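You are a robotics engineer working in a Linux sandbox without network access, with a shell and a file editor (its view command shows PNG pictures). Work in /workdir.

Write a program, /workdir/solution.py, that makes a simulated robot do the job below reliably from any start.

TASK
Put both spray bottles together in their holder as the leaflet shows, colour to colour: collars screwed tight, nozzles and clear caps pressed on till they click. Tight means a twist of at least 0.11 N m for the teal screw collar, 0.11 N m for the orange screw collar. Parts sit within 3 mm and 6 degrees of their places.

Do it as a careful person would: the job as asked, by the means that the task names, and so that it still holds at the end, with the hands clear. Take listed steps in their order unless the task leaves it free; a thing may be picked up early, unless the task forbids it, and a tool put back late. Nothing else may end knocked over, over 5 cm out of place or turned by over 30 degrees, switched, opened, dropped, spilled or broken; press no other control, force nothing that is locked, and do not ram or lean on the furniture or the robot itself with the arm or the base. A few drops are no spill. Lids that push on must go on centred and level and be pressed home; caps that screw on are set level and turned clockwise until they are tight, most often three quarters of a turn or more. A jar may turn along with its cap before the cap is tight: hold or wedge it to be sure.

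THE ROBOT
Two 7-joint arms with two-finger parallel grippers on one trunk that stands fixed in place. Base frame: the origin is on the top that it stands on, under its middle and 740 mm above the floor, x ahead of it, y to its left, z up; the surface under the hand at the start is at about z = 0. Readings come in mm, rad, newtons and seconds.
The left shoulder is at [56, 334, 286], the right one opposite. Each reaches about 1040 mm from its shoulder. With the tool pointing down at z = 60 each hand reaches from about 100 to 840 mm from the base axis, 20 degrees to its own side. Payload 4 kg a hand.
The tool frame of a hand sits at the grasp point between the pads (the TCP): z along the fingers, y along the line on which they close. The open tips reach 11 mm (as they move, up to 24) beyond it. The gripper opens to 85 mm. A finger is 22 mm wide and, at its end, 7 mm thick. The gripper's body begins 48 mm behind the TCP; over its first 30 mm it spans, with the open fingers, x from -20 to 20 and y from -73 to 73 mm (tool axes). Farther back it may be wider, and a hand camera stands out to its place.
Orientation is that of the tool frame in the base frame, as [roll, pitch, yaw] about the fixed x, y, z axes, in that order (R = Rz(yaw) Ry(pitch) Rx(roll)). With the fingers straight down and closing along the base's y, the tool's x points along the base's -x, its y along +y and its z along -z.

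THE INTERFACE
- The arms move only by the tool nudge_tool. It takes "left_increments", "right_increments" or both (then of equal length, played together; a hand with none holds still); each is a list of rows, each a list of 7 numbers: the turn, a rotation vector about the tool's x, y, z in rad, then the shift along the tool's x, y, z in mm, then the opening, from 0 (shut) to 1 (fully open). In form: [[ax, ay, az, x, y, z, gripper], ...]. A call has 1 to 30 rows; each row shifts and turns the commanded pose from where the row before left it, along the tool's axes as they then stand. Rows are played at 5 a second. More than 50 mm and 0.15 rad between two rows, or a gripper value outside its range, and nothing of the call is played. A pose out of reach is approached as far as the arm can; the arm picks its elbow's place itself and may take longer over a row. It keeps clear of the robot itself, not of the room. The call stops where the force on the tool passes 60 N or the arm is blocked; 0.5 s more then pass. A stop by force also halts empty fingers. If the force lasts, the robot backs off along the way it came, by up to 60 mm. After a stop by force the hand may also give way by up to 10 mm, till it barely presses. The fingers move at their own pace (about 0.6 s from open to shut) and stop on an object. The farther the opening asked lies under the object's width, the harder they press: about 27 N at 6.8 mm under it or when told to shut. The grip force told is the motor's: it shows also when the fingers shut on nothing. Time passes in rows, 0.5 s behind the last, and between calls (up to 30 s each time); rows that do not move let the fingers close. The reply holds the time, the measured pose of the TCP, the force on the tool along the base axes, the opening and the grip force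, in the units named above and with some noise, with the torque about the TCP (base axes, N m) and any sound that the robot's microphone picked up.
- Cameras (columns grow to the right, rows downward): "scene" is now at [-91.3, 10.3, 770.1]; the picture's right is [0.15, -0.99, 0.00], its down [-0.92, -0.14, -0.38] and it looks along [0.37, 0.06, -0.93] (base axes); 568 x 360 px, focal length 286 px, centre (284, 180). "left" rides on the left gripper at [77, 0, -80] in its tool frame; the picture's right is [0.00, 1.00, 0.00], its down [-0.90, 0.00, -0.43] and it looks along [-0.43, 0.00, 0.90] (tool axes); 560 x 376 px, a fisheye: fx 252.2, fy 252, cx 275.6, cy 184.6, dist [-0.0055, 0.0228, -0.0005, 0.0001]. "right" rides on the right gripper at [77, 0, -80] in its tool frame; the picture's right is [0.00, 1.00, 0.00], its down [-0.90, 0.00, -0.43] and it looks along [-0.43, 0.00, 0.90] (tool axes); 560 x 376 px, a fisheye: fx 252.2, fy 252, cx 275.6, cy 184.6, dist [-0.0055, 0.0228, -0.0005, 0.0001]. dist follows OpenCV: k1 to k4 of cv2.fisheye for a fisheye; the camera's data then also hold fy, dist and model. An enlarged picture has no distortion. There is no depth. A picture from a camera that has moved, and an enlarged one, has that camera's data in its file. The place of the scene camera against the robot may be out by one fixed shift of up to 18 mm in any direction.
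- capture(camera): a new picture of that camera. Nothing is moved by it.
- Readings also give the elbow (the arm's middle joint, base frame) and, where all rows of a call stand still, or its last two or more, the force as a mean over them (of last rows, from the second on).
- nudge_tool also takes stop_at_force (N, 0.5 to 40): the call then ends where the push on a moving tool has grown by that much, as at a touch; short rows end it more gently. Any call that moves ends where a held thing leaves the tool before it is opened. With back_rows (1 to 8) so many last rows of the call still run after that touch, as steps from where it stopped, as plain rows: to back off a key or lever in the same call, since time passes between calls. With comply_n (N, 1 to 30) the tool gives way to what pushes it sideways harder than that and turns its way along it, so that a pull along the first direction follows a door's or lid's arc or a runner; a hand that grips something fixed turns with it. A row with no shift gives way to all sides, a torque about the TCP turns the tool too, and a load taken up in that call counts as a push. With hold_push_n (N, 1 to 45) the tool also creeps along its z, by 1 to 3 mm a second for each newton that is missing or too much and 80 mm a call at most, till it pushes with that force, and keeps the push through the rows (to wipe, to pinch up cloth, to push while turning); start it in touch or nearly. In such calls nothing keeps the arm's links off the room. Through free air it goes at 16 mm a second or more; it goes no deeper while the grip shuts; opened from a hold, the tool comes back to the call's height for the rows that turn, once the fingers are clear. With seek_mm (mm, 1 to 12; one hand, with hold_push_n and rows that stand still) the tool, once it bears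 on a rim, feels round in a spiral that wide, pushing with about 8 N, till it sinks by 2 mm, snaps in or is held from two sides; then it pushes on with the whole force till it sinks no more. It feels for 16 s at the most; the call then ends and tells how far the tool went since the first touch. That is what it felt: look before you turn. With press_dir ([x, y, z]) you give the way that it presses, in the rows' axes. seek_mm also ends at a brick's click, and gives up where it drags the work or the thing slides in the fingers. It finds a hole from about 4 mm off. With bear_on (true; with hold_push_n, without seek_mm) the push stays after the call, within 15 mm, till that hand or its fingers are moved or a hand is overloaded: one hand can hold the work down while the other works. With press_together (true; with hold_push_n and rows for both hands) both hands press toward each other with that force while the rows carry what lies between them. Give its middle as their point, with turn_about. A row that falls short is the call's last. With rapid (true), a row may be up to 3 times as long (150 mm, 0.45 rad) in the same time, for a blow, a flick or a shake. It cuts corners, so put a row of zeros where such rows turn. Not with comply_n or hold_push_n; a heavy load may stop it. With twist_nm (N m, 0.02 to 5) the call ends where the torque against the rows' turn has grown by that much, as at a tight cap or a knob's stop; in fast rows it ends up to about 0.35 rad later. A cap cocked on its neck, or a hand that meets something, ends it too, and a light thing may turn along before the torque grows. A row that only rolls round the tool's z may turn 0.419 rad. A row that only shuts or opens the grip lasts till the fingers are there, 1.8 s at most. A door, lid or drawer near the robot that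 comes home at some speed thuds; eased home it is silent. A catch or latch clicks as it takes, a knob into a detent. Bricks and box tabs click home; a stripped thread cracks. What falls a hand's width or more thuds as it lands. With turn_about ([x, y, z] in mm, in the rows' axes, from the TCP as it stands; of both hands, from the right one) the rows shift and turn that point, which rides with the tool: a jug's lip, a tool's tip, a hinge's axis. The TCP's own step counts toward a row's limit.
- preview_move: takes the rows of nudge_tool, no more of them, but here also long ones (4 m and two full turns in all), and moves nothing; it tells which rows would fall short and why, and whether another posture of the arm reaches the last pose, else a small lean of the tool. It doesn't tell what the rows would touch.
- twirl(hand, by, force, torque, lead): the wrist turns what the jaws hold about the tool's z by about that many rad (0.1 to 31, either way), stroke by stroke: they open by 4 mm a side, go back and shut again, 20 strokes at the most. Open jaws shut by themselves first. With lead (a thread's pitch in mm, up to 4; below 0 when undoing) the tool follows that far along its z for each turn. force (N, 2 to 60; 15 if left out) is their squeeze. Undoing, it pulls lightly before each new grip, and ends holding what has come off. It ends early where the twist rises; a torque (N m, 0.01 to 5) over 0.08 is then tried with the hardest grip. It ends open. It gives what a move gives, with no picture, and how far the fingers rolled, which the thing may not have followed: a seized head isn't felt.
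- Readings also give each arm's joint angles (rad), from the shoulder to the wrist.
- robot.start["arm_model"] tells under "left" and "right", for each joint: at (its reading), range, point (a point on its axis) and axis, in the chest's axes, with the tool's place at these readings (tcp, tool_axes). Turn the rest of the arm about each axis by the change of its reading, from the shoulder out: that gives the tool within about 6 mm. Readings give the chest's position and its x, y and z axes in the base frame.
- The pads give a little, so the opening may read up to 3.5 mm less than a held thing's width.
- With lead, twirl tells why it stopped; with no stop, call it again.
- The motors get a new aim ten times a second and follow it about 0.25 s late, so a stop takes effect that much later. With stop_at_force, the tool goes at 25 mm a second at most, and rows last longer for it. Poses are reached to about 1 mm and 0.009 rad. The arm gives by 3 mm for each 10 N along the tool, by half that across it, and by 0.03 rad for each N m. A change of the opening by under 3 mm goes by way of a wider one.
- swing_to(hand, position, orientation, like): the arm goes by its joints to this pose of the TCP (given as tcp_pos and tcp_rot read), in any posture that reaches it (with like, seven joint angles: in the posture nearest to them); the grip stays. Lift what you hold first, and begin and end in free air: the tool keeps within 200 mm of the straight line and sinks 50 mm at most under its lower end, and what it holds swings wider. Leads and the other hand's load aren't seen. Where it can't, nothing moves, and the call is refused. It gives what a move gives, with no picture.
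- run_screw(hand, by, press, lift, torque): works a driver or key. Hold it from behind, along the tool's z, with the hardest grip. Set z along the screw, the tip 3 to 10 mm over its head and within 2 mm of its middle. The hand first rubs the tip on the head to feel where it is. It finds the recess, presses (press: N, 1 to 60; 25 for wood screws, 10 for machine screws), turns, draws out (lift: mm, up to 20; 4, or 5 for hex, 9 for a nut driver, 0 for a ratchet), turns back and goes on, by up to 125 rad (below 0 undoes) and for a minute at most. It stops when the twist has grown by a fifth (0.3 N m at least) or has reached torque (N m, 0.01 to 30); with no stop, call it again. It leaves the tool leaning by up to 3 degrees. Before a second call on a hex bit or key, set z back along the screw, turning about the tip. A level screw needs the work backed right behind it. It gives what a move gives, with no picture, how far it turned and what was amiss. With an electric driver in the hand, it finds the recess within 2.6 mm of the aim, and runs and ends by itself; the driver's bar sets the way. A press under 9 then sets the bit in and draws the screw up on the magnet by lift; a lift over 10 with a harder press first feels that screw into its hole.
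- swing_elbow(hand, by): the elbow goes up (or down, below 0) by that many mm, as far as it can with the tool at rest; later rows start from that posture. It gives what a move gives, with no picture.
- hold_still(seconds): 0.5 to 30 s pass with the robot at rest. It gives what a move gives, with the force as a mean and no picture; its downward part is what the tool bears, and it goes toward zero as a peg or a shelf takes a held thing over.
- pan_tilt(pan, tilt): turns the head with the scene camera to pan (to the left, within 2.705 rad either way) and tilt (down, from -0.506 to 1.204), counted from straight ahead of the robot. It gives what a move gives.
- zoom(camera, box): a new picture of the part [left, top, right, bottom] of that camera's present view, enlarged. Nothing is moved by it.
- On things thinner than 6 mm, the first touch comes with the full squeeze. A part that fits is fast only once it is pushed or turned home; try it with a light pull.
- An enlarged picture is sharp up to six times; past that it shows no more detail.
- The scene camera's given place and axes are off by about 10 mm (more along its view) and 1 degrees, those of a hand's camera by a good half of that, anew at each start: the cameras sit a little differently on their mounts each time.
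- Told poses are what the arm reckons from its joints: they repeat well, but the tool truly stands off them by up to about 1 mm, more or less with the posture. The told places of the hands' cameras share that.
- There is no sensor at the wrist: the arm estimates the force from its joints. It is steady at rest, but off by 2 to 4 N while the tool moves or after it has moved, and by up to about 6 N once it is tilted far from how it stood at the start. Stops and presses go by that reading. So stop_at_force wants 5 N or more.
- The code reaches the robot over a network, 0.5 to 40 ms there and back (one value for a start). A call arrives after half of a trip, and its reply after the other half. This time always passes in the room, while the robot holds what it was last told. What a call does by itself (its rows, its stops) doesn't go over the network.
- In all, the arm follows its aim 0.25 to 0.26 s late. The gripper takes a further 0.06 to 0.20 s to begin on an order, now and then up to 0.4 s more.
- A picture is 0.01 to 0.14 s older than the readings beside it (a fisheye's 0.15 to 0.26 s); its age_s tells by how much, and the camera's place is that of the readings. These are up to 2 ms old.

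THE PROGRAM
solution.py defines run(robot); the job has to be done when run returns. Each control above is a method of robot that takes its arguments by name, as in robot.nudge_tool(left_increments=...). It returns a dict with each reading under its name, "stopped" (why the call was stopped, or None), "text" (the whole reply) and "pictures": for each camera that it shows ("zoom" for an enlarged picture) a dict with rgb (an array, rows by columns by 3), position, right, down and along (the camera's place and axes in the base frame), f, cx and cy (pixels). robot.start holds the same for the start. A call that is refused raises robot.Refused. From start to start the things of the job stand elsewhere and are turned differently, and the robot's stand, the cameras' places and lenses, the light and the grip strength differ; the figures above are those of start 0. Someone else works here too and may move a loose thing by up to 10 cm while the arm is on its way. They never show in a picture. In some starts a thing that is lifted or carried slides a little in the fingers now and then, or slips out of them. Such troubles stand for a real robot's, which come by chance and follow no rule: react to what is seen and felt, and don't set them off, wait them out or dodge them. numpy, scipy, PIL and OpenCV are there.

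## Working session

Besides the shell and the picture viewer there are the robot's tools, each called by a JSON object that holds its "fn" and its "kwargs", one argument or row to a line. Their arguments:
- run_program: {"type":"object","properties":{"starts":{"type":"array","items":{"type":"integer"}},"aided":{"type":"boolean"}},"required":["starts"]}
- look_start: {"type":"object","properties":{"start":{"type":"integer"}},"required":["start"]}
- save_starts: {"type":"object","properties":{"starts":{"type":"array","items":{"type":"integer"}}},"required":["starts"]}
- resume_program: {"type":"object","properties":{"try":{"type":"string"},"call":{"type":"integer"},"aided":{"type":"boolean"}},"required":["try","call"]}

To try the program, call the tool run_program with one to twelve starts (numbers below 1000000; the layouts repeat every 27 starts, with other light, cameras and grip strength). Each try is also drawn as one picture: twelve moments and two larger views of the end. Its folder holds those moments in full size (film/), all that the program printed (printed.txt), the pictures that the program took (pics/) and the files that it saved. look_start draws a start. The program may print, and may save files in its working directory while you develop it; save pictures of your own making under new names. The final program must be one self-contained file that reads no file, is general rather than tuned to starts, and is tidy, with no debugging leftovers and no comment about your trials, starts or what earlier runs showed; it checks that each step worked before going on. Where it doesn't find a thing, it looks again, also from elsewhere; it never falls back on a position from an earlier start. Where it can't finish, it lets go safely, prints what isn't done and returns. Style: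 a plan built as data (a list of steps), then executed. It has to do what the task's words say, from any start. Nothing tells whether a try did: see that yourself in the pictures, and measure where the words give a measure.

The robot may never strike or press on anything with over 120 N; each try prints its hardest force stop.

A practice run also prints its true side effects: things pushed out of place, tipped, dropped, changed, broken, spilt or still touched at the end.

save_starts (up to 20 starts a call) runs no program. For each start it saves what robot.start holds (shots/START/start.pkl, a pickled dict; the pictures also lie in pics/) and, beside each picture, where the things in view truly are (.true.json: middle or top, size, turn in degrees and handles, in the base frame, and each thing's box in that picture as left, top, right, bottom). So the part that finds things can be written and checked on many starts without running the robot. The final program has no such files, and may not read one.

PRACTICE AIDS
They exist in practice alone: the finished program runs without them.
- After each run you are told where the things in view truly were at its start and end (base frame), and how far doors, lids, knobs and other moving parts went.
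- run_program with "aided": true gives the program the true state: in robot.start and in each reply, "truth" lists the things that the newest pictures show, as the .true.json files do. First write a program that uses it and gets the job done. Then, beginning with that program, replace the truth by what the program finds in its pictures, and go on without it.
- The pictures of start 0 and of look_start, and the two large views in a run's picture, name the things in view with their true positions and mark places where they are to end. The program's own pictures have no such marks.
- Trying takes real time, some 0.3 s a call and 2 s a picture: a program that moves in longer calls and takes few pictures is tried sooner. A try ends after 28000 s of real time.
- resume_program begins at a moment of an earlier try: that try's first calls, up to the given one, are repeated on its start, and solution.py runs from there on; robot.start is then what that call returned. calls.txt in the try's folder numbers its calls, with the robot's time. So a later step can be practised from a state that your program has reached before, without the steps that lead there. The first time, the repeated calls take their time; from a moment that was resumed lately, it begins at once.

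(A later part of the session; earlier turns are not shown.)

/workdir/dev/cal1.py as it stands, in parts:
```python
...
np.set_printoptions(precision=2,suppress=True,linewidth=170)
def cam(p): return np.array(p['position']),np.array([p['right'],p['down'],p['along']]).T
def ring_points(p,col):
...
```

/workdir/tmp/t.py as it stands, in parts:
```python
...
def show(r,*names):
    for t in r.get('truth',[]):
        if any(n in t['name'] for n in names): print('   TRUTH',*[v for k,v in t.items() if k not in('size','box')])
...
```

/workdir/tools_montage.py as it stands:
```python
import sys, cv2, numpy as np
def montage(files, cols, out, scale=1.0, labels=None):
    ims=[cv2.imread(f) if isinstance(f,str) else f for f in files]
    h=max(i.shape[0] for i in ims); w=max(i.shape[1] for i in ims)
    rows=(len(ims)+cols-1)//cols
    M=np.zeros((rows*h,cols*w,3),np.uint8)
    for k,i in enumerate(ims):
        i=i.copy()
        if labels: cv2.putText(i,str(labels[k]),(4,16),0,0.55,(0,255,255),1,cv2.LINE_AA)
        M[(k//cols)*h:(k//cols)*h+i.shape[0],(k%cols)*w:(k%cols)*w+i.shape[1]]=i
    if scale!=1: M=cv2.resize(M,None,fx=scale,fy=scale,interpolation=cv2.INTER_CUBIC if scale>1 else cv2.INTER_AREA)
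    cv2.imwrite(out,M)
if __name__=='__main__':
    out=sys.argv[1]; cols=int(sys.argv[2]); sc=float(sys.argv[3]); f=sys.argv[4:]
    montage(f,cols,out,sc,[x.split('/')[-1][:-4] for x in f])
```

View /workdir/tmp/a.png

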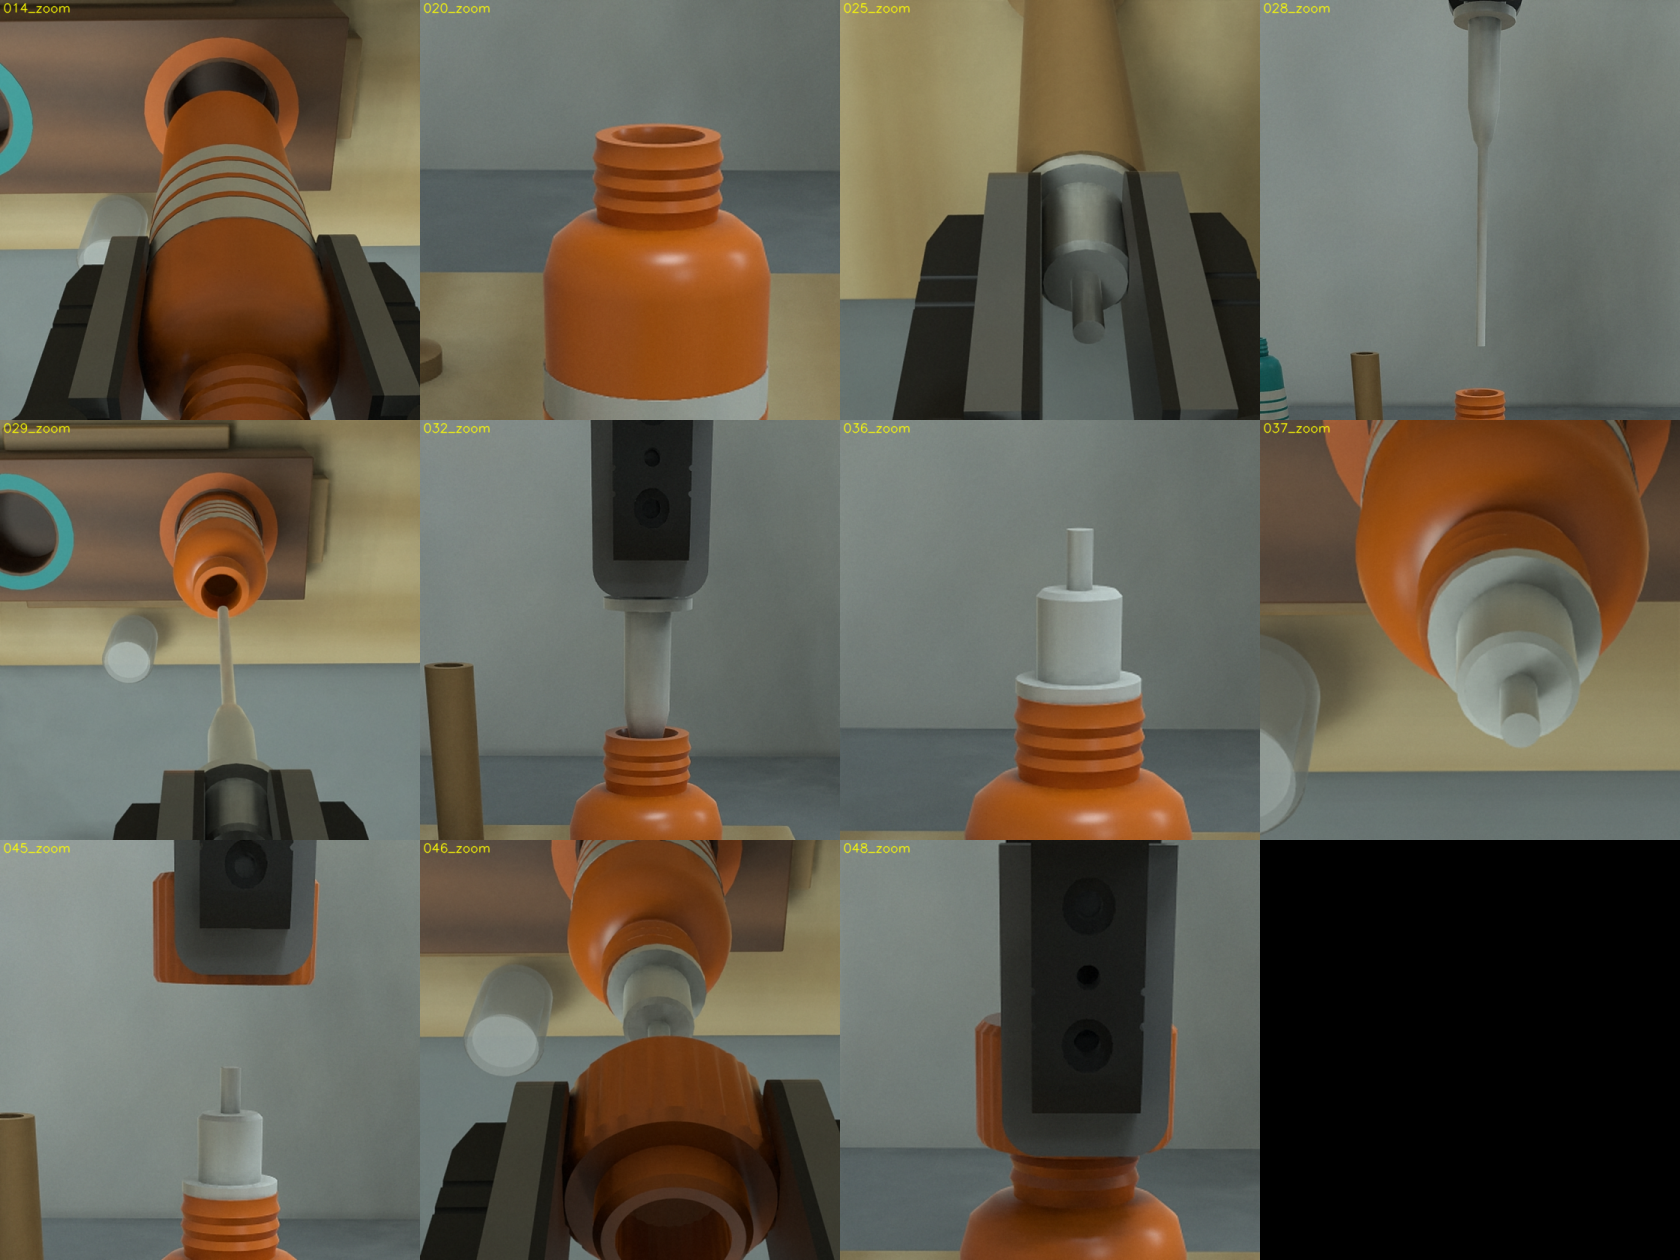

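```bash
mkdir -p /workdir/src; cd /workdir; cat > src/a_head.py <<'EOF'
"""Puts two spray bottles together in their holder. Lengths are in mm, in the base frame."""
from dataclasses import dataclass, field

import cv2
import numpy as np
from scipy.optimize import least_squares
from scipy.spatial.transform import Rotation

UP = np.array([0.0, 0.0, 1.0])


def unit(v):
    return v / np.maximum(np.linalg.norm(v, axis=-1, keepdims=True), 1e-9)


def turn(rotation_vector):
    return Rotation.from_rotvec(rotation_vector).as_matrix()


def heading(degrees):
    return np.array([np.cos(np.radians(degrees)), np.sin(np.radians(degrees)), 0.0])


def angle(a, b):
    return np.degrees(np.arccos(np.clip(unit(a) @ unit(b), -1, 1)))


def gap(a, b):
    """Distance between two points as seen from above."""
    return np.linalg.norm((np.asarray(a)[..., :2] - np.asarray(b)[..., :2]), axis=-1)


@dataclass
class Pose:
    """Where a round part is: its middle, and its axis from foot to top."""
    middle: np.ndarray
    axis: np.ndarray
    score: float = 0.0

    @property
    def tilt(self):
        return angle(self.axis, UP)


EOF
cat > src/b_shapes.py <<'EOF'
# ---------------------------------------------------------------- the parts

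class Shape:
    """A solid of revolution: its section and its sharp rims, as (radius, height over the foot)."""

    def __init__(self, section, rims, clear=False):
        self.section = np.array(section, float)
        self.radius, self.height = self.section.max(0)
        self.rims = np.array(rims, float)
        self.clear = clear
        self.spacing = (self.radius + self.height / 4) / 14
        solid = np.zeros((int(self.height * 10) + 20, int(self.radius * 10) + 10), np.uint8)
        cv2.fillPoly(solid, [np.round(self.section * 10 + [0, 10]).astype(np.int32)], 1)
        self.solid = cv2.erode(solid, np.ones((5, 5), np.uint8)) > 0

    def hidden(self, points, eye):
        """Which points the solid itself hides from the eye (both in its own axes)."""
        steps = 0.5 + np.linspace(0, 1, 40) ** 2 * np.hypot(self.height, 2 * self.radius)
        along = points[:, None] + unit(eye - points)[:, None] * steps[:, None]
        rows = np.clip(along[..., 2] * 10 + 10.5, 0, self.solid.shape[0] - 1).astype(int)
        columns = np.minimum(np.hypot(along[..., 0], along[..., 1]) * 10 + 0.5, self.solid.shape[1] - 1)
        return self.solid[rows, columns.astype(int)].any(1)

    def edges(self, pose, eye):
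        """Points on the rims and on the outline that the eye sees, and the edges' directions there."""
        foot = pose.middle - pose.axis * self.height / 2
        high = (eye - foot) @ pose.axis
        out = eye - foot - high * pose.axis + 1e-6
        wide = np.linalg.norm(out)
        axes = np.array([out / wide, np.cross(pose.axis, out / wide), pose.axis])
        points, ways, ids = [], [], []
        for k, (r, z) in enumerate(self.rims):
            a = np.linspace(0, 2 * np.pi, max(12, int(2 * np.pi * r / self.spacing)), endpoint=False)
            points.append(np.c_[r * np.cos(a), r * np.sin(a), np.full_like(a, z)])
            ways.append(np.c_[-np.sin(a), np.cos(a), np.zeros_like(a)]); ids += [k] * len(a)
        for k, ((r0, z0), (r1, z1)) in enumerate(zip(self.section, self.section[1:])):
            if z1 <= z0:
                continue
            cosine = (r0 + (r1 - r0) / (z1 - z0) * (high - z0)) / wide
            if abs(cosine) < 0.98:
                count = int(np.ceil((z1 - z0) / self.spacing))
                for side in (-1, 1):
                    outward = np.array([cosine, side * np.sqrt(1 - cosine ** 2), 0])
                    start, way = outward * r0 + UP * z0, outward * (r1 - r0) + UP * (z1 - z0)
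                    points.append(start + way * (np.arange(count)[:, None] + 0.5) / count)
                    ways.append(np.tile(unit(way), (count, 1))); ids += [100 + k] * count
        points, ways = np.concatenate(points), np.concatenate(ways)
        seen = np.ones(len(points), bool) if self.clear else ~self.hidden(points, np.array([wide, 0, high]))
        self.ids = np.array(ids)[seen]
        return foot + points[seen] @ axes, ways[seen] @ axes


BOTTLE = Shape([(0, 0), (15.5, 0), (17, 1.5), (17, 76.5), (15.9, 81.8), (12.5, 85), (9.3, 86), (9.3, 98), (7, 98),
                (7, 84), (0, 84)], [(17, 1.5), (17.1, 28), (17.1, 60), (9.3, 98), (7, 98)])
PUMP = Shape([(0, 0), (1.25, 0), (1.25, 55), (4.75, 63), (4.75, 88), (9, 88), (9, 90.5), (6.2, 90.5), (6.2, 100.3),
              (5.3, 101.2), (1.9, 101.2), (1.9, 110), (0, 110)], [(9, 88), (9, 90.5), (6.2, 100.3), (1.9, 110)])
PUMP_HEAD = Shape([(0, 0), (9, 0), (9, 2.5), (6.2, 2.5), (6.2, 12.3), (5.3, 13.2), (1.9, 13.2), (1.9, 22), (0, 22)],
                  [(9, 2.5), (6.2, 2.5), (6.2, 12.3), (5.3, 13.2), (1.9, 22)])
COLLAR = Shape([(10, 0), (13.8, 0), (13.8, 15), (12.8, 16), (9.5, 16), (9.5, 22), (6.9, 22), (6.9, 14), (10, 14)],
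               [(10, 0), (13.8, 0), (13.8, 15), (9.5, 16), (9.5, 22), (6.9, 22)])
NOZZLE = Shape([(2.5, 0), (7.5, 0), (7.5, 12), (6.5, 13), (0, 13), (0, 7), (2.5, 7)],
               [(2.5, 0), (7.5, 0), (7.5, 12), (6.5, 13)])
CAP = Shape([(10, 0), (12.4, 0), (12.4, 29), (11.4, 30), (0, 30), (0, 28), (10, 28)],
            [(10, 0), (12.4, 0), (12.4, 29), (10, 28)], clear=True)
RING = Shape([(19.35, 0), (26, 0)], [(19.35, 0), (26, 0)], clear=True)


EOF
cat > src/c_vision.py <<'EOF'
# ---------------------------------------------------------------- pictures

class View:
    """An enlarged picture with its camera; mount is that camera's shift and turn from its told place."""

    def __init__(self, picture, mount=np.zeros(6)):
        self.rgb = picture["rgb"]
        self.told = np.array(picture["position"]), np.array([picture[k] for k in ("right", "down", "along")]).T
        self.f = picture["f"]
        self.centre = np.array([picture["cx"], picture["cy"]]) - 0.5
        self.size = np.array(self.rgb.shape[1::-1])
        self.blurred = {}
        self.remount(mount)

    def remount(self, mount):
        eye, axes = self.told
        self.eye, self.axes = eye + axes @ mount[:3], axes @ turn(mount[3:])

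    def project(self, points):
        seen = (points - self.eye) @ self.axes
        return self.centre + self.f * seen[..., :2] / np.maximum(seen[..., 2:], 1)

    def on_level(self, pixels, z):
        """The points at height z that these pixels show."""
        flat = (pixels - self.centre) / self.f
        rays = flat @ self.axes[:, :2].T + self.axes[:, 2]
        return self.eye + rays * (z - self.eye[2]) / rays[..., 2:]

    def scale(self, point):
        """Pixels for each mm at that point."""
        return self.f / max((point - self.eye) @ self.axes[:, 2], 1)

    def shows(self, pixels, margin=0):
        return ((pixels >= margin) & (pixels <= self.size - 1 - margin)).all(-1)

    def tones(self, blur):
        """The blurred picture on a log scale, so that an edge counts the same in light and shade."""
        blur = round(max(blur, 0.7) * 3) / 3
        if blur not in self.blurred:
            self.blurred[blur] = cv2.GaussianBlur(np.log(self.rgb.astype(np.float32) + 25), (0, 0), blur)
        return self.blurred[blur]

    def trace(self, shape, pose, keep=None):
        """The part's edges in this picture: points, their pixels and the normals there."""
        points, ways = shape.edges(pose, self.eye)
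        pixels = self.project(points)
        normals = unit(self.project(points + 0.1 * ways) - pixels)[:, ::-1] * [1, -1]
        use = self.shows(pixels, 3) & (True if keep is None else keep(points))
        shape.ids = shape.ids[use]
        return points[use], pixels[use], normals[use]

    def probe(self, pixels, normals, reach):
        """Seeks an edge within reach of each pixel along its normal: how far off it is, and how sure (0 to 1)."""
        step = max(reach / 8, 0.6)
        offsets = np.arange(-12, 13) * step
        tones = self.tones(step)
        lines = [(pixels + normals[:, ::-1] * [side, -side])[:, None] + normals[:, None] * offsets[:, None]
                 for side in (-2 * step, 2 * step)]
        left, right = (cv2.remap(tones, line.astype(np.float32), None, cv2.INTER_LINEAR,
                                 borderMode=cv2.BORDER_REPLICATE) for line in lines)
        mean = (left + right) / 2
        across = np.linalg.norm(mean[:, 4:] - mean[:, :-4], axis=2)
        clean = np.maximum(across - np.linalg.norm(left - right, axis=2)[:, 2:-2], 0)
        sure = (clean ** 2 / (clean ** 2 + 0.06 ** 2))[:, 1:-1]
        before, at, after = across[:, :-2], across[:, 1:-1], across[:, 2:]
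        peak = offsets[3:-3] + step * np.clip((after - before) / np.maximum(4 * at - 2 * (before + after), 1e-6), -1, 1)
        sure = sure * ((at >= before) & (at > after))
        best = np.arange(len(pixels)), (sure * at ** 0.3 * np.exp(-(peak / reach) ** 2)).argmax(1)
        return peak[best], sure[best]


def support(shape, pose, views, keep=None):
    """The share of the part's edges that the pictures show where they should be."""
    found = []
    for view in views:
        _, pixels, normals = view.trace(shape, pose, keep)
        slack = max(0.4 * view.scale(pose.middle), 1.0)
        if len(pixels):
            off, sure = view.probe(pixels, normals, 1.5 * slack)
            found.extend(sure * np.exp(-0.5 * (off / slack) ** 2))
    return np.sum(found) / (len(found) + 10)


def fit(shape, guess, views, play, axes=np.eye(3), reach=2.5, keep=None):
    """Moves a guessed pose till the part's edges lie on those in the pictures.

    play is how far the guess may be out, along (mm) and about (rad) the given axes."""
    change, pose = np.zeros(6), guess
    for wide in np.r_[np.geomspace(reach, 0.6, 6), 0.6, 0.6]:
        normal, pull = np.diag(1 / np.square(play)), -change / np.square(play)
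        for view in views:
            points, pixels, normals = view.trace(shape, pose, keep)
            if not len(points):
                continue
            scale = view.scale(pose.middle)
            reach_px = max(wide * scale, 1.5)
            off, sure = view.probe(pixels, normals, reach_px)
            moves = [np.tile(a, (len(points), 1)) for a in axes.T] + [np.cross(a, points - pose.middle) for a in axes.T]
            slopes = np.array([((view.project(points + 0.01 * m) - pixels) * normals).sum(1) * 100 for m in moves])
            weights = sure / (1 + (2 * off / reach_px) ** 2) ** 2 / reach_px ** 2
            normal += slopes * weights @ slopes.T
            pull += slopes @ (weights * off)
        change += np.linalg.solve(normal, pull)
        pose = Pose(guess.middle + axes @ change[:3], turn(axes @ change[3:]) @ guess.axis)
    pose.score = support(shape, pose, views, keep)
    return pose


def slide(shape, guesses, view, reach, keep=None):
    """Shifts each guess level, by up to reach, to where its edges match the picture best. The best come first."""
    middle = guesses[0].middle
    scale = view.scale(middle)
    step = max(1.0, shape.spacing * 0.7 * scale)
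    far = int(reach * scale / step) + 1
    half = far + int((np.hypot(shape.height / 2, shape.radius) * 1.4 + gap([g.middle for g in guesses], middle).max())
                     * scale / step) + 3
    corner = view.project(middle) - half * step
    patch = cv2.warpAffine(view.tones(step * 0.7), np.c_[np.eye(2) * step, corner], (2 * half + 1,) * 2,
                           flags=cv2.INTER_LINEAR | cv2.WARP_INVERSE_MAP, borderMode=cv2.BORDER_REPLICATE)
    down, right = np.gradient(patch, axis=(0, 1))
    slopes = np.array([np.linalg.norm(right * np.cos(a) + down * np.sin(a), axis=2) for a in np.arange(8) * np.pi / 8])
    clean = np.maximum(slopes - np.roll(slopes, 4, axis=0), 0)
    maps = clean / (clean + 0.06)
    moved = []
    for guess in guesses:
        _, pixels, normals = view.trace(shape, guess, keep)
        bins = np.round(np.arctan2(normals[:, 1], normals[:, 0]) * 8 / np.pi).astype(int) % 8
        total = np.zeros((2 * far + 1,) * 2)
        for k, (u, v) in zip(bins, np.clip(np.round((pixels - corner) / step).astype(int), far, 2 * half - far)):
            total += maps[k, v - far:v + far + 1, u - far:u + far + 1]
        shift = (np.array(np.unravel_index(total.argmax(), total.shape))[::-1] - far) * step
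        moved.append(Pose(view.on_level(view.project(guess.middle) + shift, guess.middle[2]), guess.axis,
                          total.max() / (len(bins) + 10)))
    return sorted(moved, key=lambda pose: -pose.score)


EOF
cat > dev/t0.py <<'EOF'
import pickle,sys,time,glob
sys.path.insert(0,'/workdir')
from tools_montage import montage
for f in sorted(glob.glob('/workdir/src/[a-y]_*.py')): exec(compile(open(f).read(),f,'exec'))
np.set_printoptions(precision=2,suppress=True,linewidth=170)
def overlay(view,shape,pose,keep=None,crop=True,size=400,txt=''):
    _,px,n=view.trace(shape,pose,keep); c=view.project(pose.middle); h=max(np.hypot(shape.height/2,shape.radius)*1.15*view.scale(pose.middle),10) if crop else view.size[0]/2
    if crop and len(px): c=(px.min(0)+px.max(0))/2; h=(px.max(0)-px.min(0)).max()*0.62
    if not crop: c=view.size/2
    k=size/2/h; M=np.c_[np.eye(2)*k,size/2-k*c]; im=cv2.warpAffine(view.rgb[:,:,::-1].copy(),M,(size,size),flags=cv2.INTER_CUBIC)
    im=(255*(im/255.)**0.7).astype(np.uint8)
    for p in px@M[:,:2].T+M[:,2]: cv2.circle(im,tuple(int(v) for v in p*16),14,(255,0,255),-1,cv2.LINE_AA,4)
    cv2.putText(im,txt,(3,14),0,0.5,(0,255,255),1,cv2.LINE_AA)
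    return im
SH={'bottle':BOTTLE,'tube':PUMP_HEAD,'collar':COLLAR,'nozzle':NOZZLE,'cap':CAP}
EOF
cat > dev/t1.py <<'EOF'
exec(open('dev/t0.py').read())
cal=pickle.load(open('tmp/cal.pkl','rb')); R={}
for st in (0,10,23):
    d=pickle.load(open(f'runs/014_start{st}/data.pkl','rb'))
    for t,a,b,c,_ in d['parts']:
        k=t['name'].split()[-1]; sh=SH[k]; V=[View(x[2],cal[st,x[0]]) for x in (b,c)]; m=np.array(t['centre'])+(44*UP if k=='tube' else 0)
        tl=np.radians(t['tilt'])
        G=[Pose(m,heading(y)*np.sin(tl)+UP*np.cos(tl)) for y in (range(0,360,15) if 0<t['tilt']<180 else [0])]
        t0=time.time(); G=slide(sh,G,V[0],5); t1=time.time()
        p=max((fit(sh,g,V,[3,3,2,.1,.1,.1]) for g in G[:4]),key=lambda p:p.score); 
        print(st,t['name'],t['tilt'],t['yaw'],'err',p.middle-m,'tilt %.1f score %.2f slide %.2f'%(p.tilt,p.score,G[0].score),'t %.2f %.2f'%(t1-t0,time.time()-t1))
        R.setdefault(k,[]).append((V,p))
pickle.dump({k:[([ (v.rgb,v.eye,v.axes,v.f,v.centre) for v in V],p.middle,p.axis) for V,p in L] for k,L in R.items()},open('tmp/fits.pkl','wb'))
montage([overlay(V[1],SH[k],p) for k in SH for V,p in R[k][1:5]],5,'tmp/a.png',0.85)
EOF
python dev/t1.py
```

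```text
0 black spray nozzle 0 129.0 err [ 0.43  1.   -2.2 ] tilt 0.2 score 0.80 slide 0.65 t 0.01 0.08
0 clear dust cap 0 -80.0 err [ 1.47  2.12 -0.21] tilt 1.5 score 0.37 slide 0.40 t 0.01 0.08
0 clear dust cap 0 6.0 err [0.76 1.47 0.02] tilt 0.4 score 0.35 slide 0.50 t 0.01 0.08
0 black spray nozzle 0 -48.0 err [ 0.93  0.71 -0.64] tilt 0.7 score 0.80 slide 0.71 t 0.01 0.08
0 pump with dip tube 0 -90.0 err [ 0.13  0.56 -0.61] tilt 1.7 score 0.60 slide 0.48 t 0.01 0.07
0 orange spray bottle 0 104.0 err [ 0.56  1.1  -1.19] tilt 0.4 score 0.65 slide 0.61 t 0.01 0.06
0 pump with dip tube 0 -90.0 err [ 0.43  0.01 -0.3 ] tilt 1.6 score 0.64 slide 0.41 t 0.01 0.07
0 teal spray bottle 90 97.0 err [1.71 1.4  1.  ] tilt 93.1 score 0.32 slide 0.45 t 0.04 0.13
0 orange screw collar 0 148.0 err [ 0.41  0.31 -1.14] tilt 0.3 score 0.71 slide 0.62 t 0.01 0.09
0 teal screw collar 0 79.0 err [0.78 0.9  0.79] tilt 0.4 score 0.72 slide 0.65 t 0.01 0.09
10 black spray nozzle 0 -68.0 err [-0.36  1.04  0.32] tilt 0.8 score 0.74 slide 0.70 t 0.01 0.07
10 pump with dip tube 0 -90.0 err [-1.14  0.33 -0.52] tilt 0.7 score 0.59 slide 0.40 t 0.01 0.08
10 clear dust cap 0 14.0 err [-1.37 -0.81 -1.94] tilt 0.6 score 0.52 slide 0.44 t 0.01 0.08
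10 teal screw collar 0 -70.0 err [ 0.01 -1.05 -0.83] tilt 1.2 score 0.62 slide 0.64 t 0.01 0.09
10 teal spray bottle 0 122.0 err [-0.87 -0.06  0.89] tilt 0.2 score 0.62 slide 0.60 t 0.01 0.06
10 orange screw collar 0 148.0 err [-0.95 -0.98 -1.04] tilt 0.6 score 0.72 slide 0.62 t 0.01 0.09
10 clear dust cap 90 -91.0 err [ 0.18 -0.21  1.13] tilt 91.0 score 0.46 slide 0.43 t 0.03 0.14
10 pump with dip tube 0 -90.0 err [-1.66 -0.11 -0.36] tilt 1.8 score 0.73 slide 0.49 t 0.01 0.08
10 orange spray bottle 0 31.0 err [-2.19  0.51 -0.13] tilt 0.7 score 0.63 slide 0.68 t 0.01 0.06
10 black spray nozzle 180 153.0 err [-0.64  0.12 -0.79] tilt 177.1 score 0.78 slide 0.60 t 0.01 0.07
23 orange screw collar 20 -177.0 err [-0.99  0.78 -0.8 ] tilt 20.0 score 0.69 slide 0.66 t 0.04 0.16
23 orange spray bottle 0 174.0 err [-0.68  0.62  0.51] tilt 0.1 score 0.64 slide 0.58 t 0.01 0.06
23 pump with dip tube 0 -90.0 err [-0.9   0.75 -0.09] tilt 1.6 score 0.64 slide 0.46 t 0.01 0.07
23 clear dust cap 0 -11.0 err [-0.28  0.43 -1.95] tilt 0.5 score 0.58 slide 0.46 t 0.01 0.07
23 pump with dip tube 0 -90.0 err [-0.56  0.74 -0.28] tilt 0.9 score 0.60 slide 0.40 t 0.01 0.07
23 teal spray bottle 0 -40.0 err [-0.66  0.25  1.54] tilt 0.8 score 0.54 slide 0.60 t 0.01 0.06
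23 black spray nozzle 0 -80.0 err [-0.    0.53 -0.7 ] tilt 0.3 score 0.76 slide 0.64 t 0.01 0.08
23 teal screw collar 31 -140.0 err [ 0.07  0.6  -1.6 ] tilt 30.0 score 0.71 slide 0.66 t 0.04 0.16
23 clear dust cap 0 -114.0 err [1.47 1.48 0.58] tilt 1.1 score 0.37 slide 0.44 t 0.01 0.07
23 black spray nozzle 0 103.0 err [-0.01  1.02  0.5 ] tilt 1.7 score 0.66 slide 0.70 t 0.01 0.07
```

View /workdir/tmp/a.png

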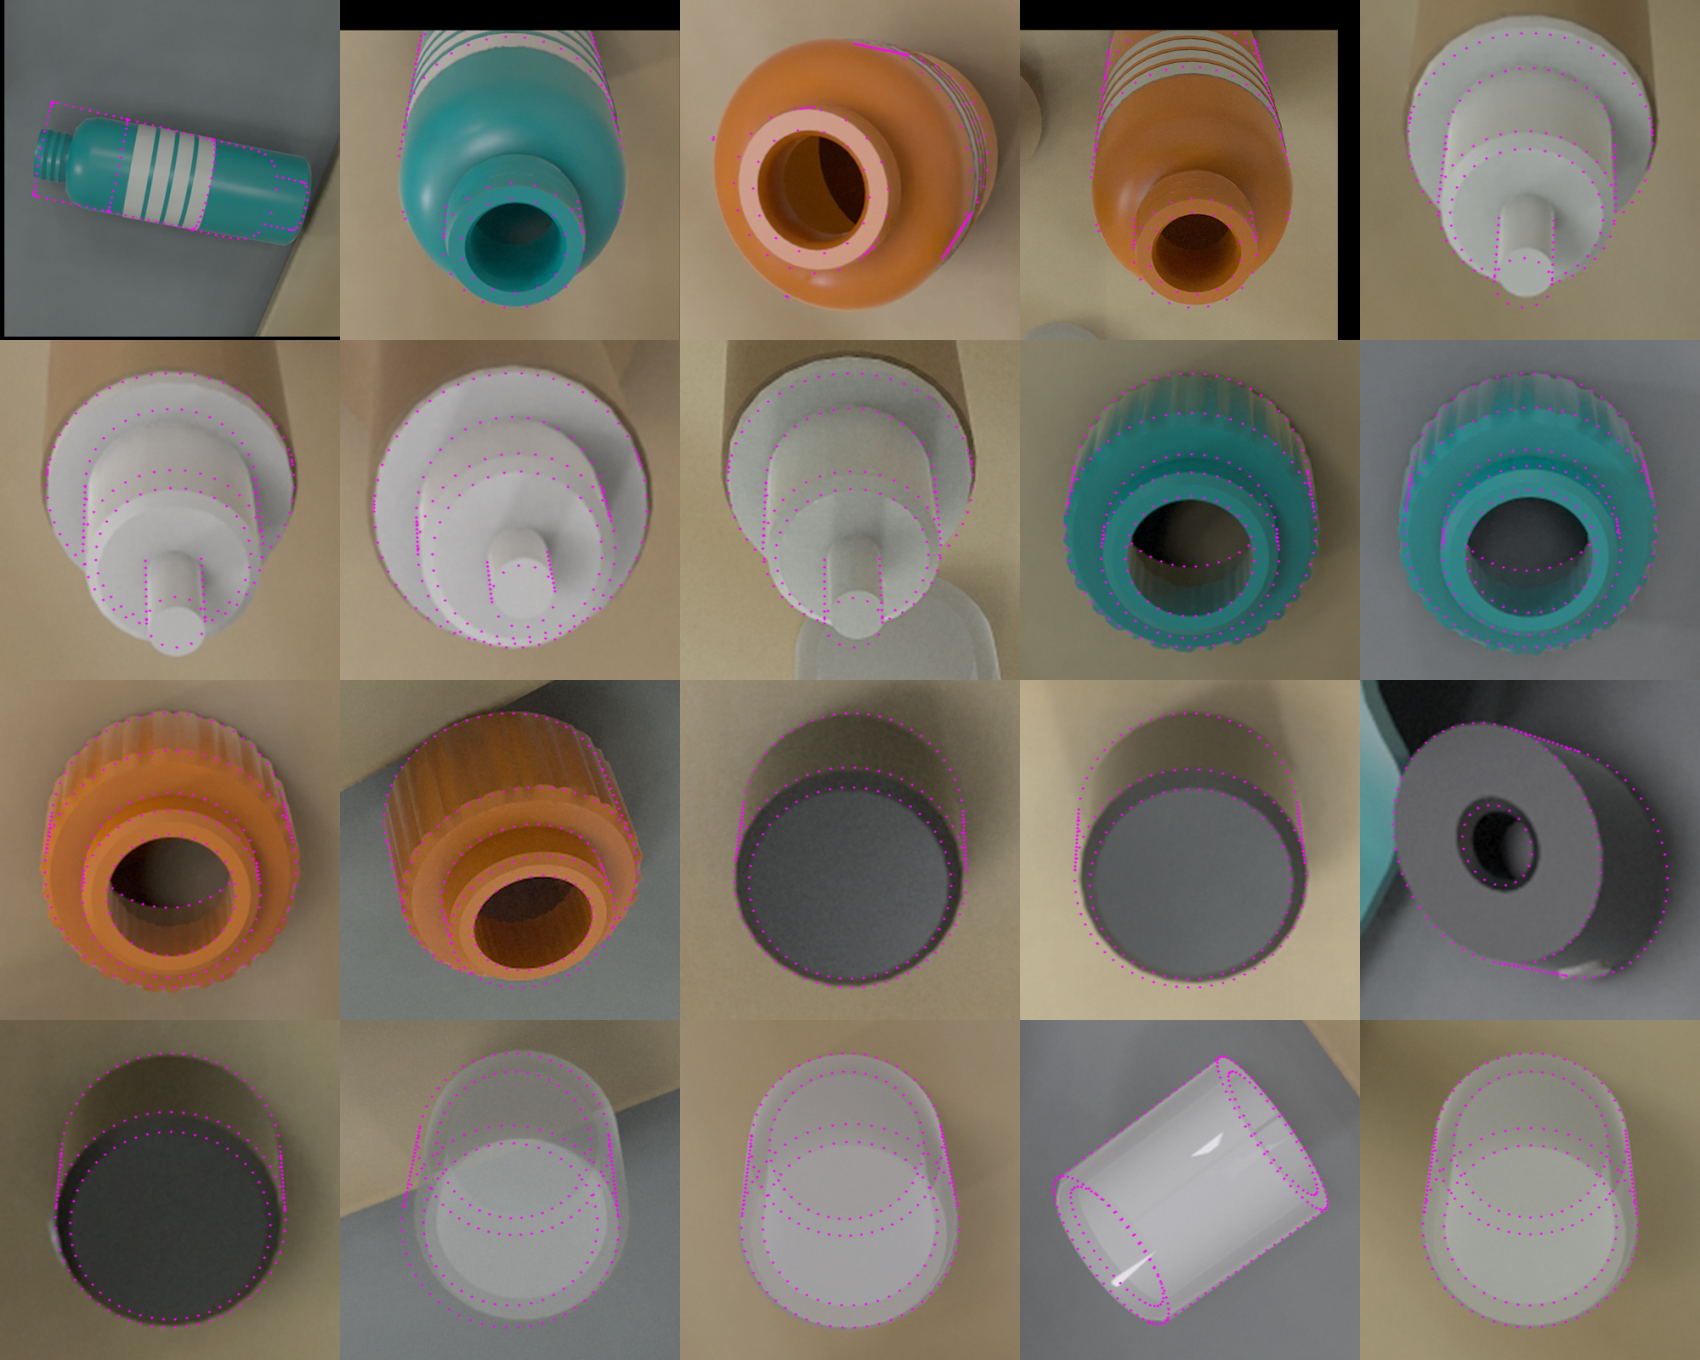

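```bash
cd /workdir; cat > dev/t2.py <<'EOF'
exec(open('dev/t0.py').read())
F=pickle.load(open('tmp/fits.pkl','rb'))
def crop(v,m,h,size=560):
    rgb,eye,axes,f,c=v; s=(m-eye)@axes; p=c+f*s[:2]/s[2]; h=h*f/s[2]; k=size/2/h
    im=cv2.warpAffine(rgb[:,:,::-1].copy(),np.c_[np.eye(2)*k,size/2-k*p],(size,size),flags=cv2.INTER_CUBIC).astype(float)
    lo,hi=np.percentile(im,[2,99.5]); return np.clip((im-lo)/(hi-lo)*255,0,255).astype(np.uint8)
ims=[crop(F['cap'][i][0][1],F['cap'][i][1],21) for i in (0,2,3)]+[crop(F['bottle'][1][0][1],F['bottle'][1][1],54)]
ims+=[cv2.imread(f'runs/013_start1/pics/{n}_zoom.png') for n in (168,169)]
montage(ims,3,'tmp/a.png')
ims=[cv2.imread(f'runs/012_start1/pics/{n}_zoom.png') for n in (117,118,135,138)]+[cv2.imread(f'runs/013_start1/pics/{n}_zoom.png') for n in (148,149)]
montage(ims,3,'tmp/b.png',0.8)
EOF
python dev/t2.py
```

```text
(no output)
```

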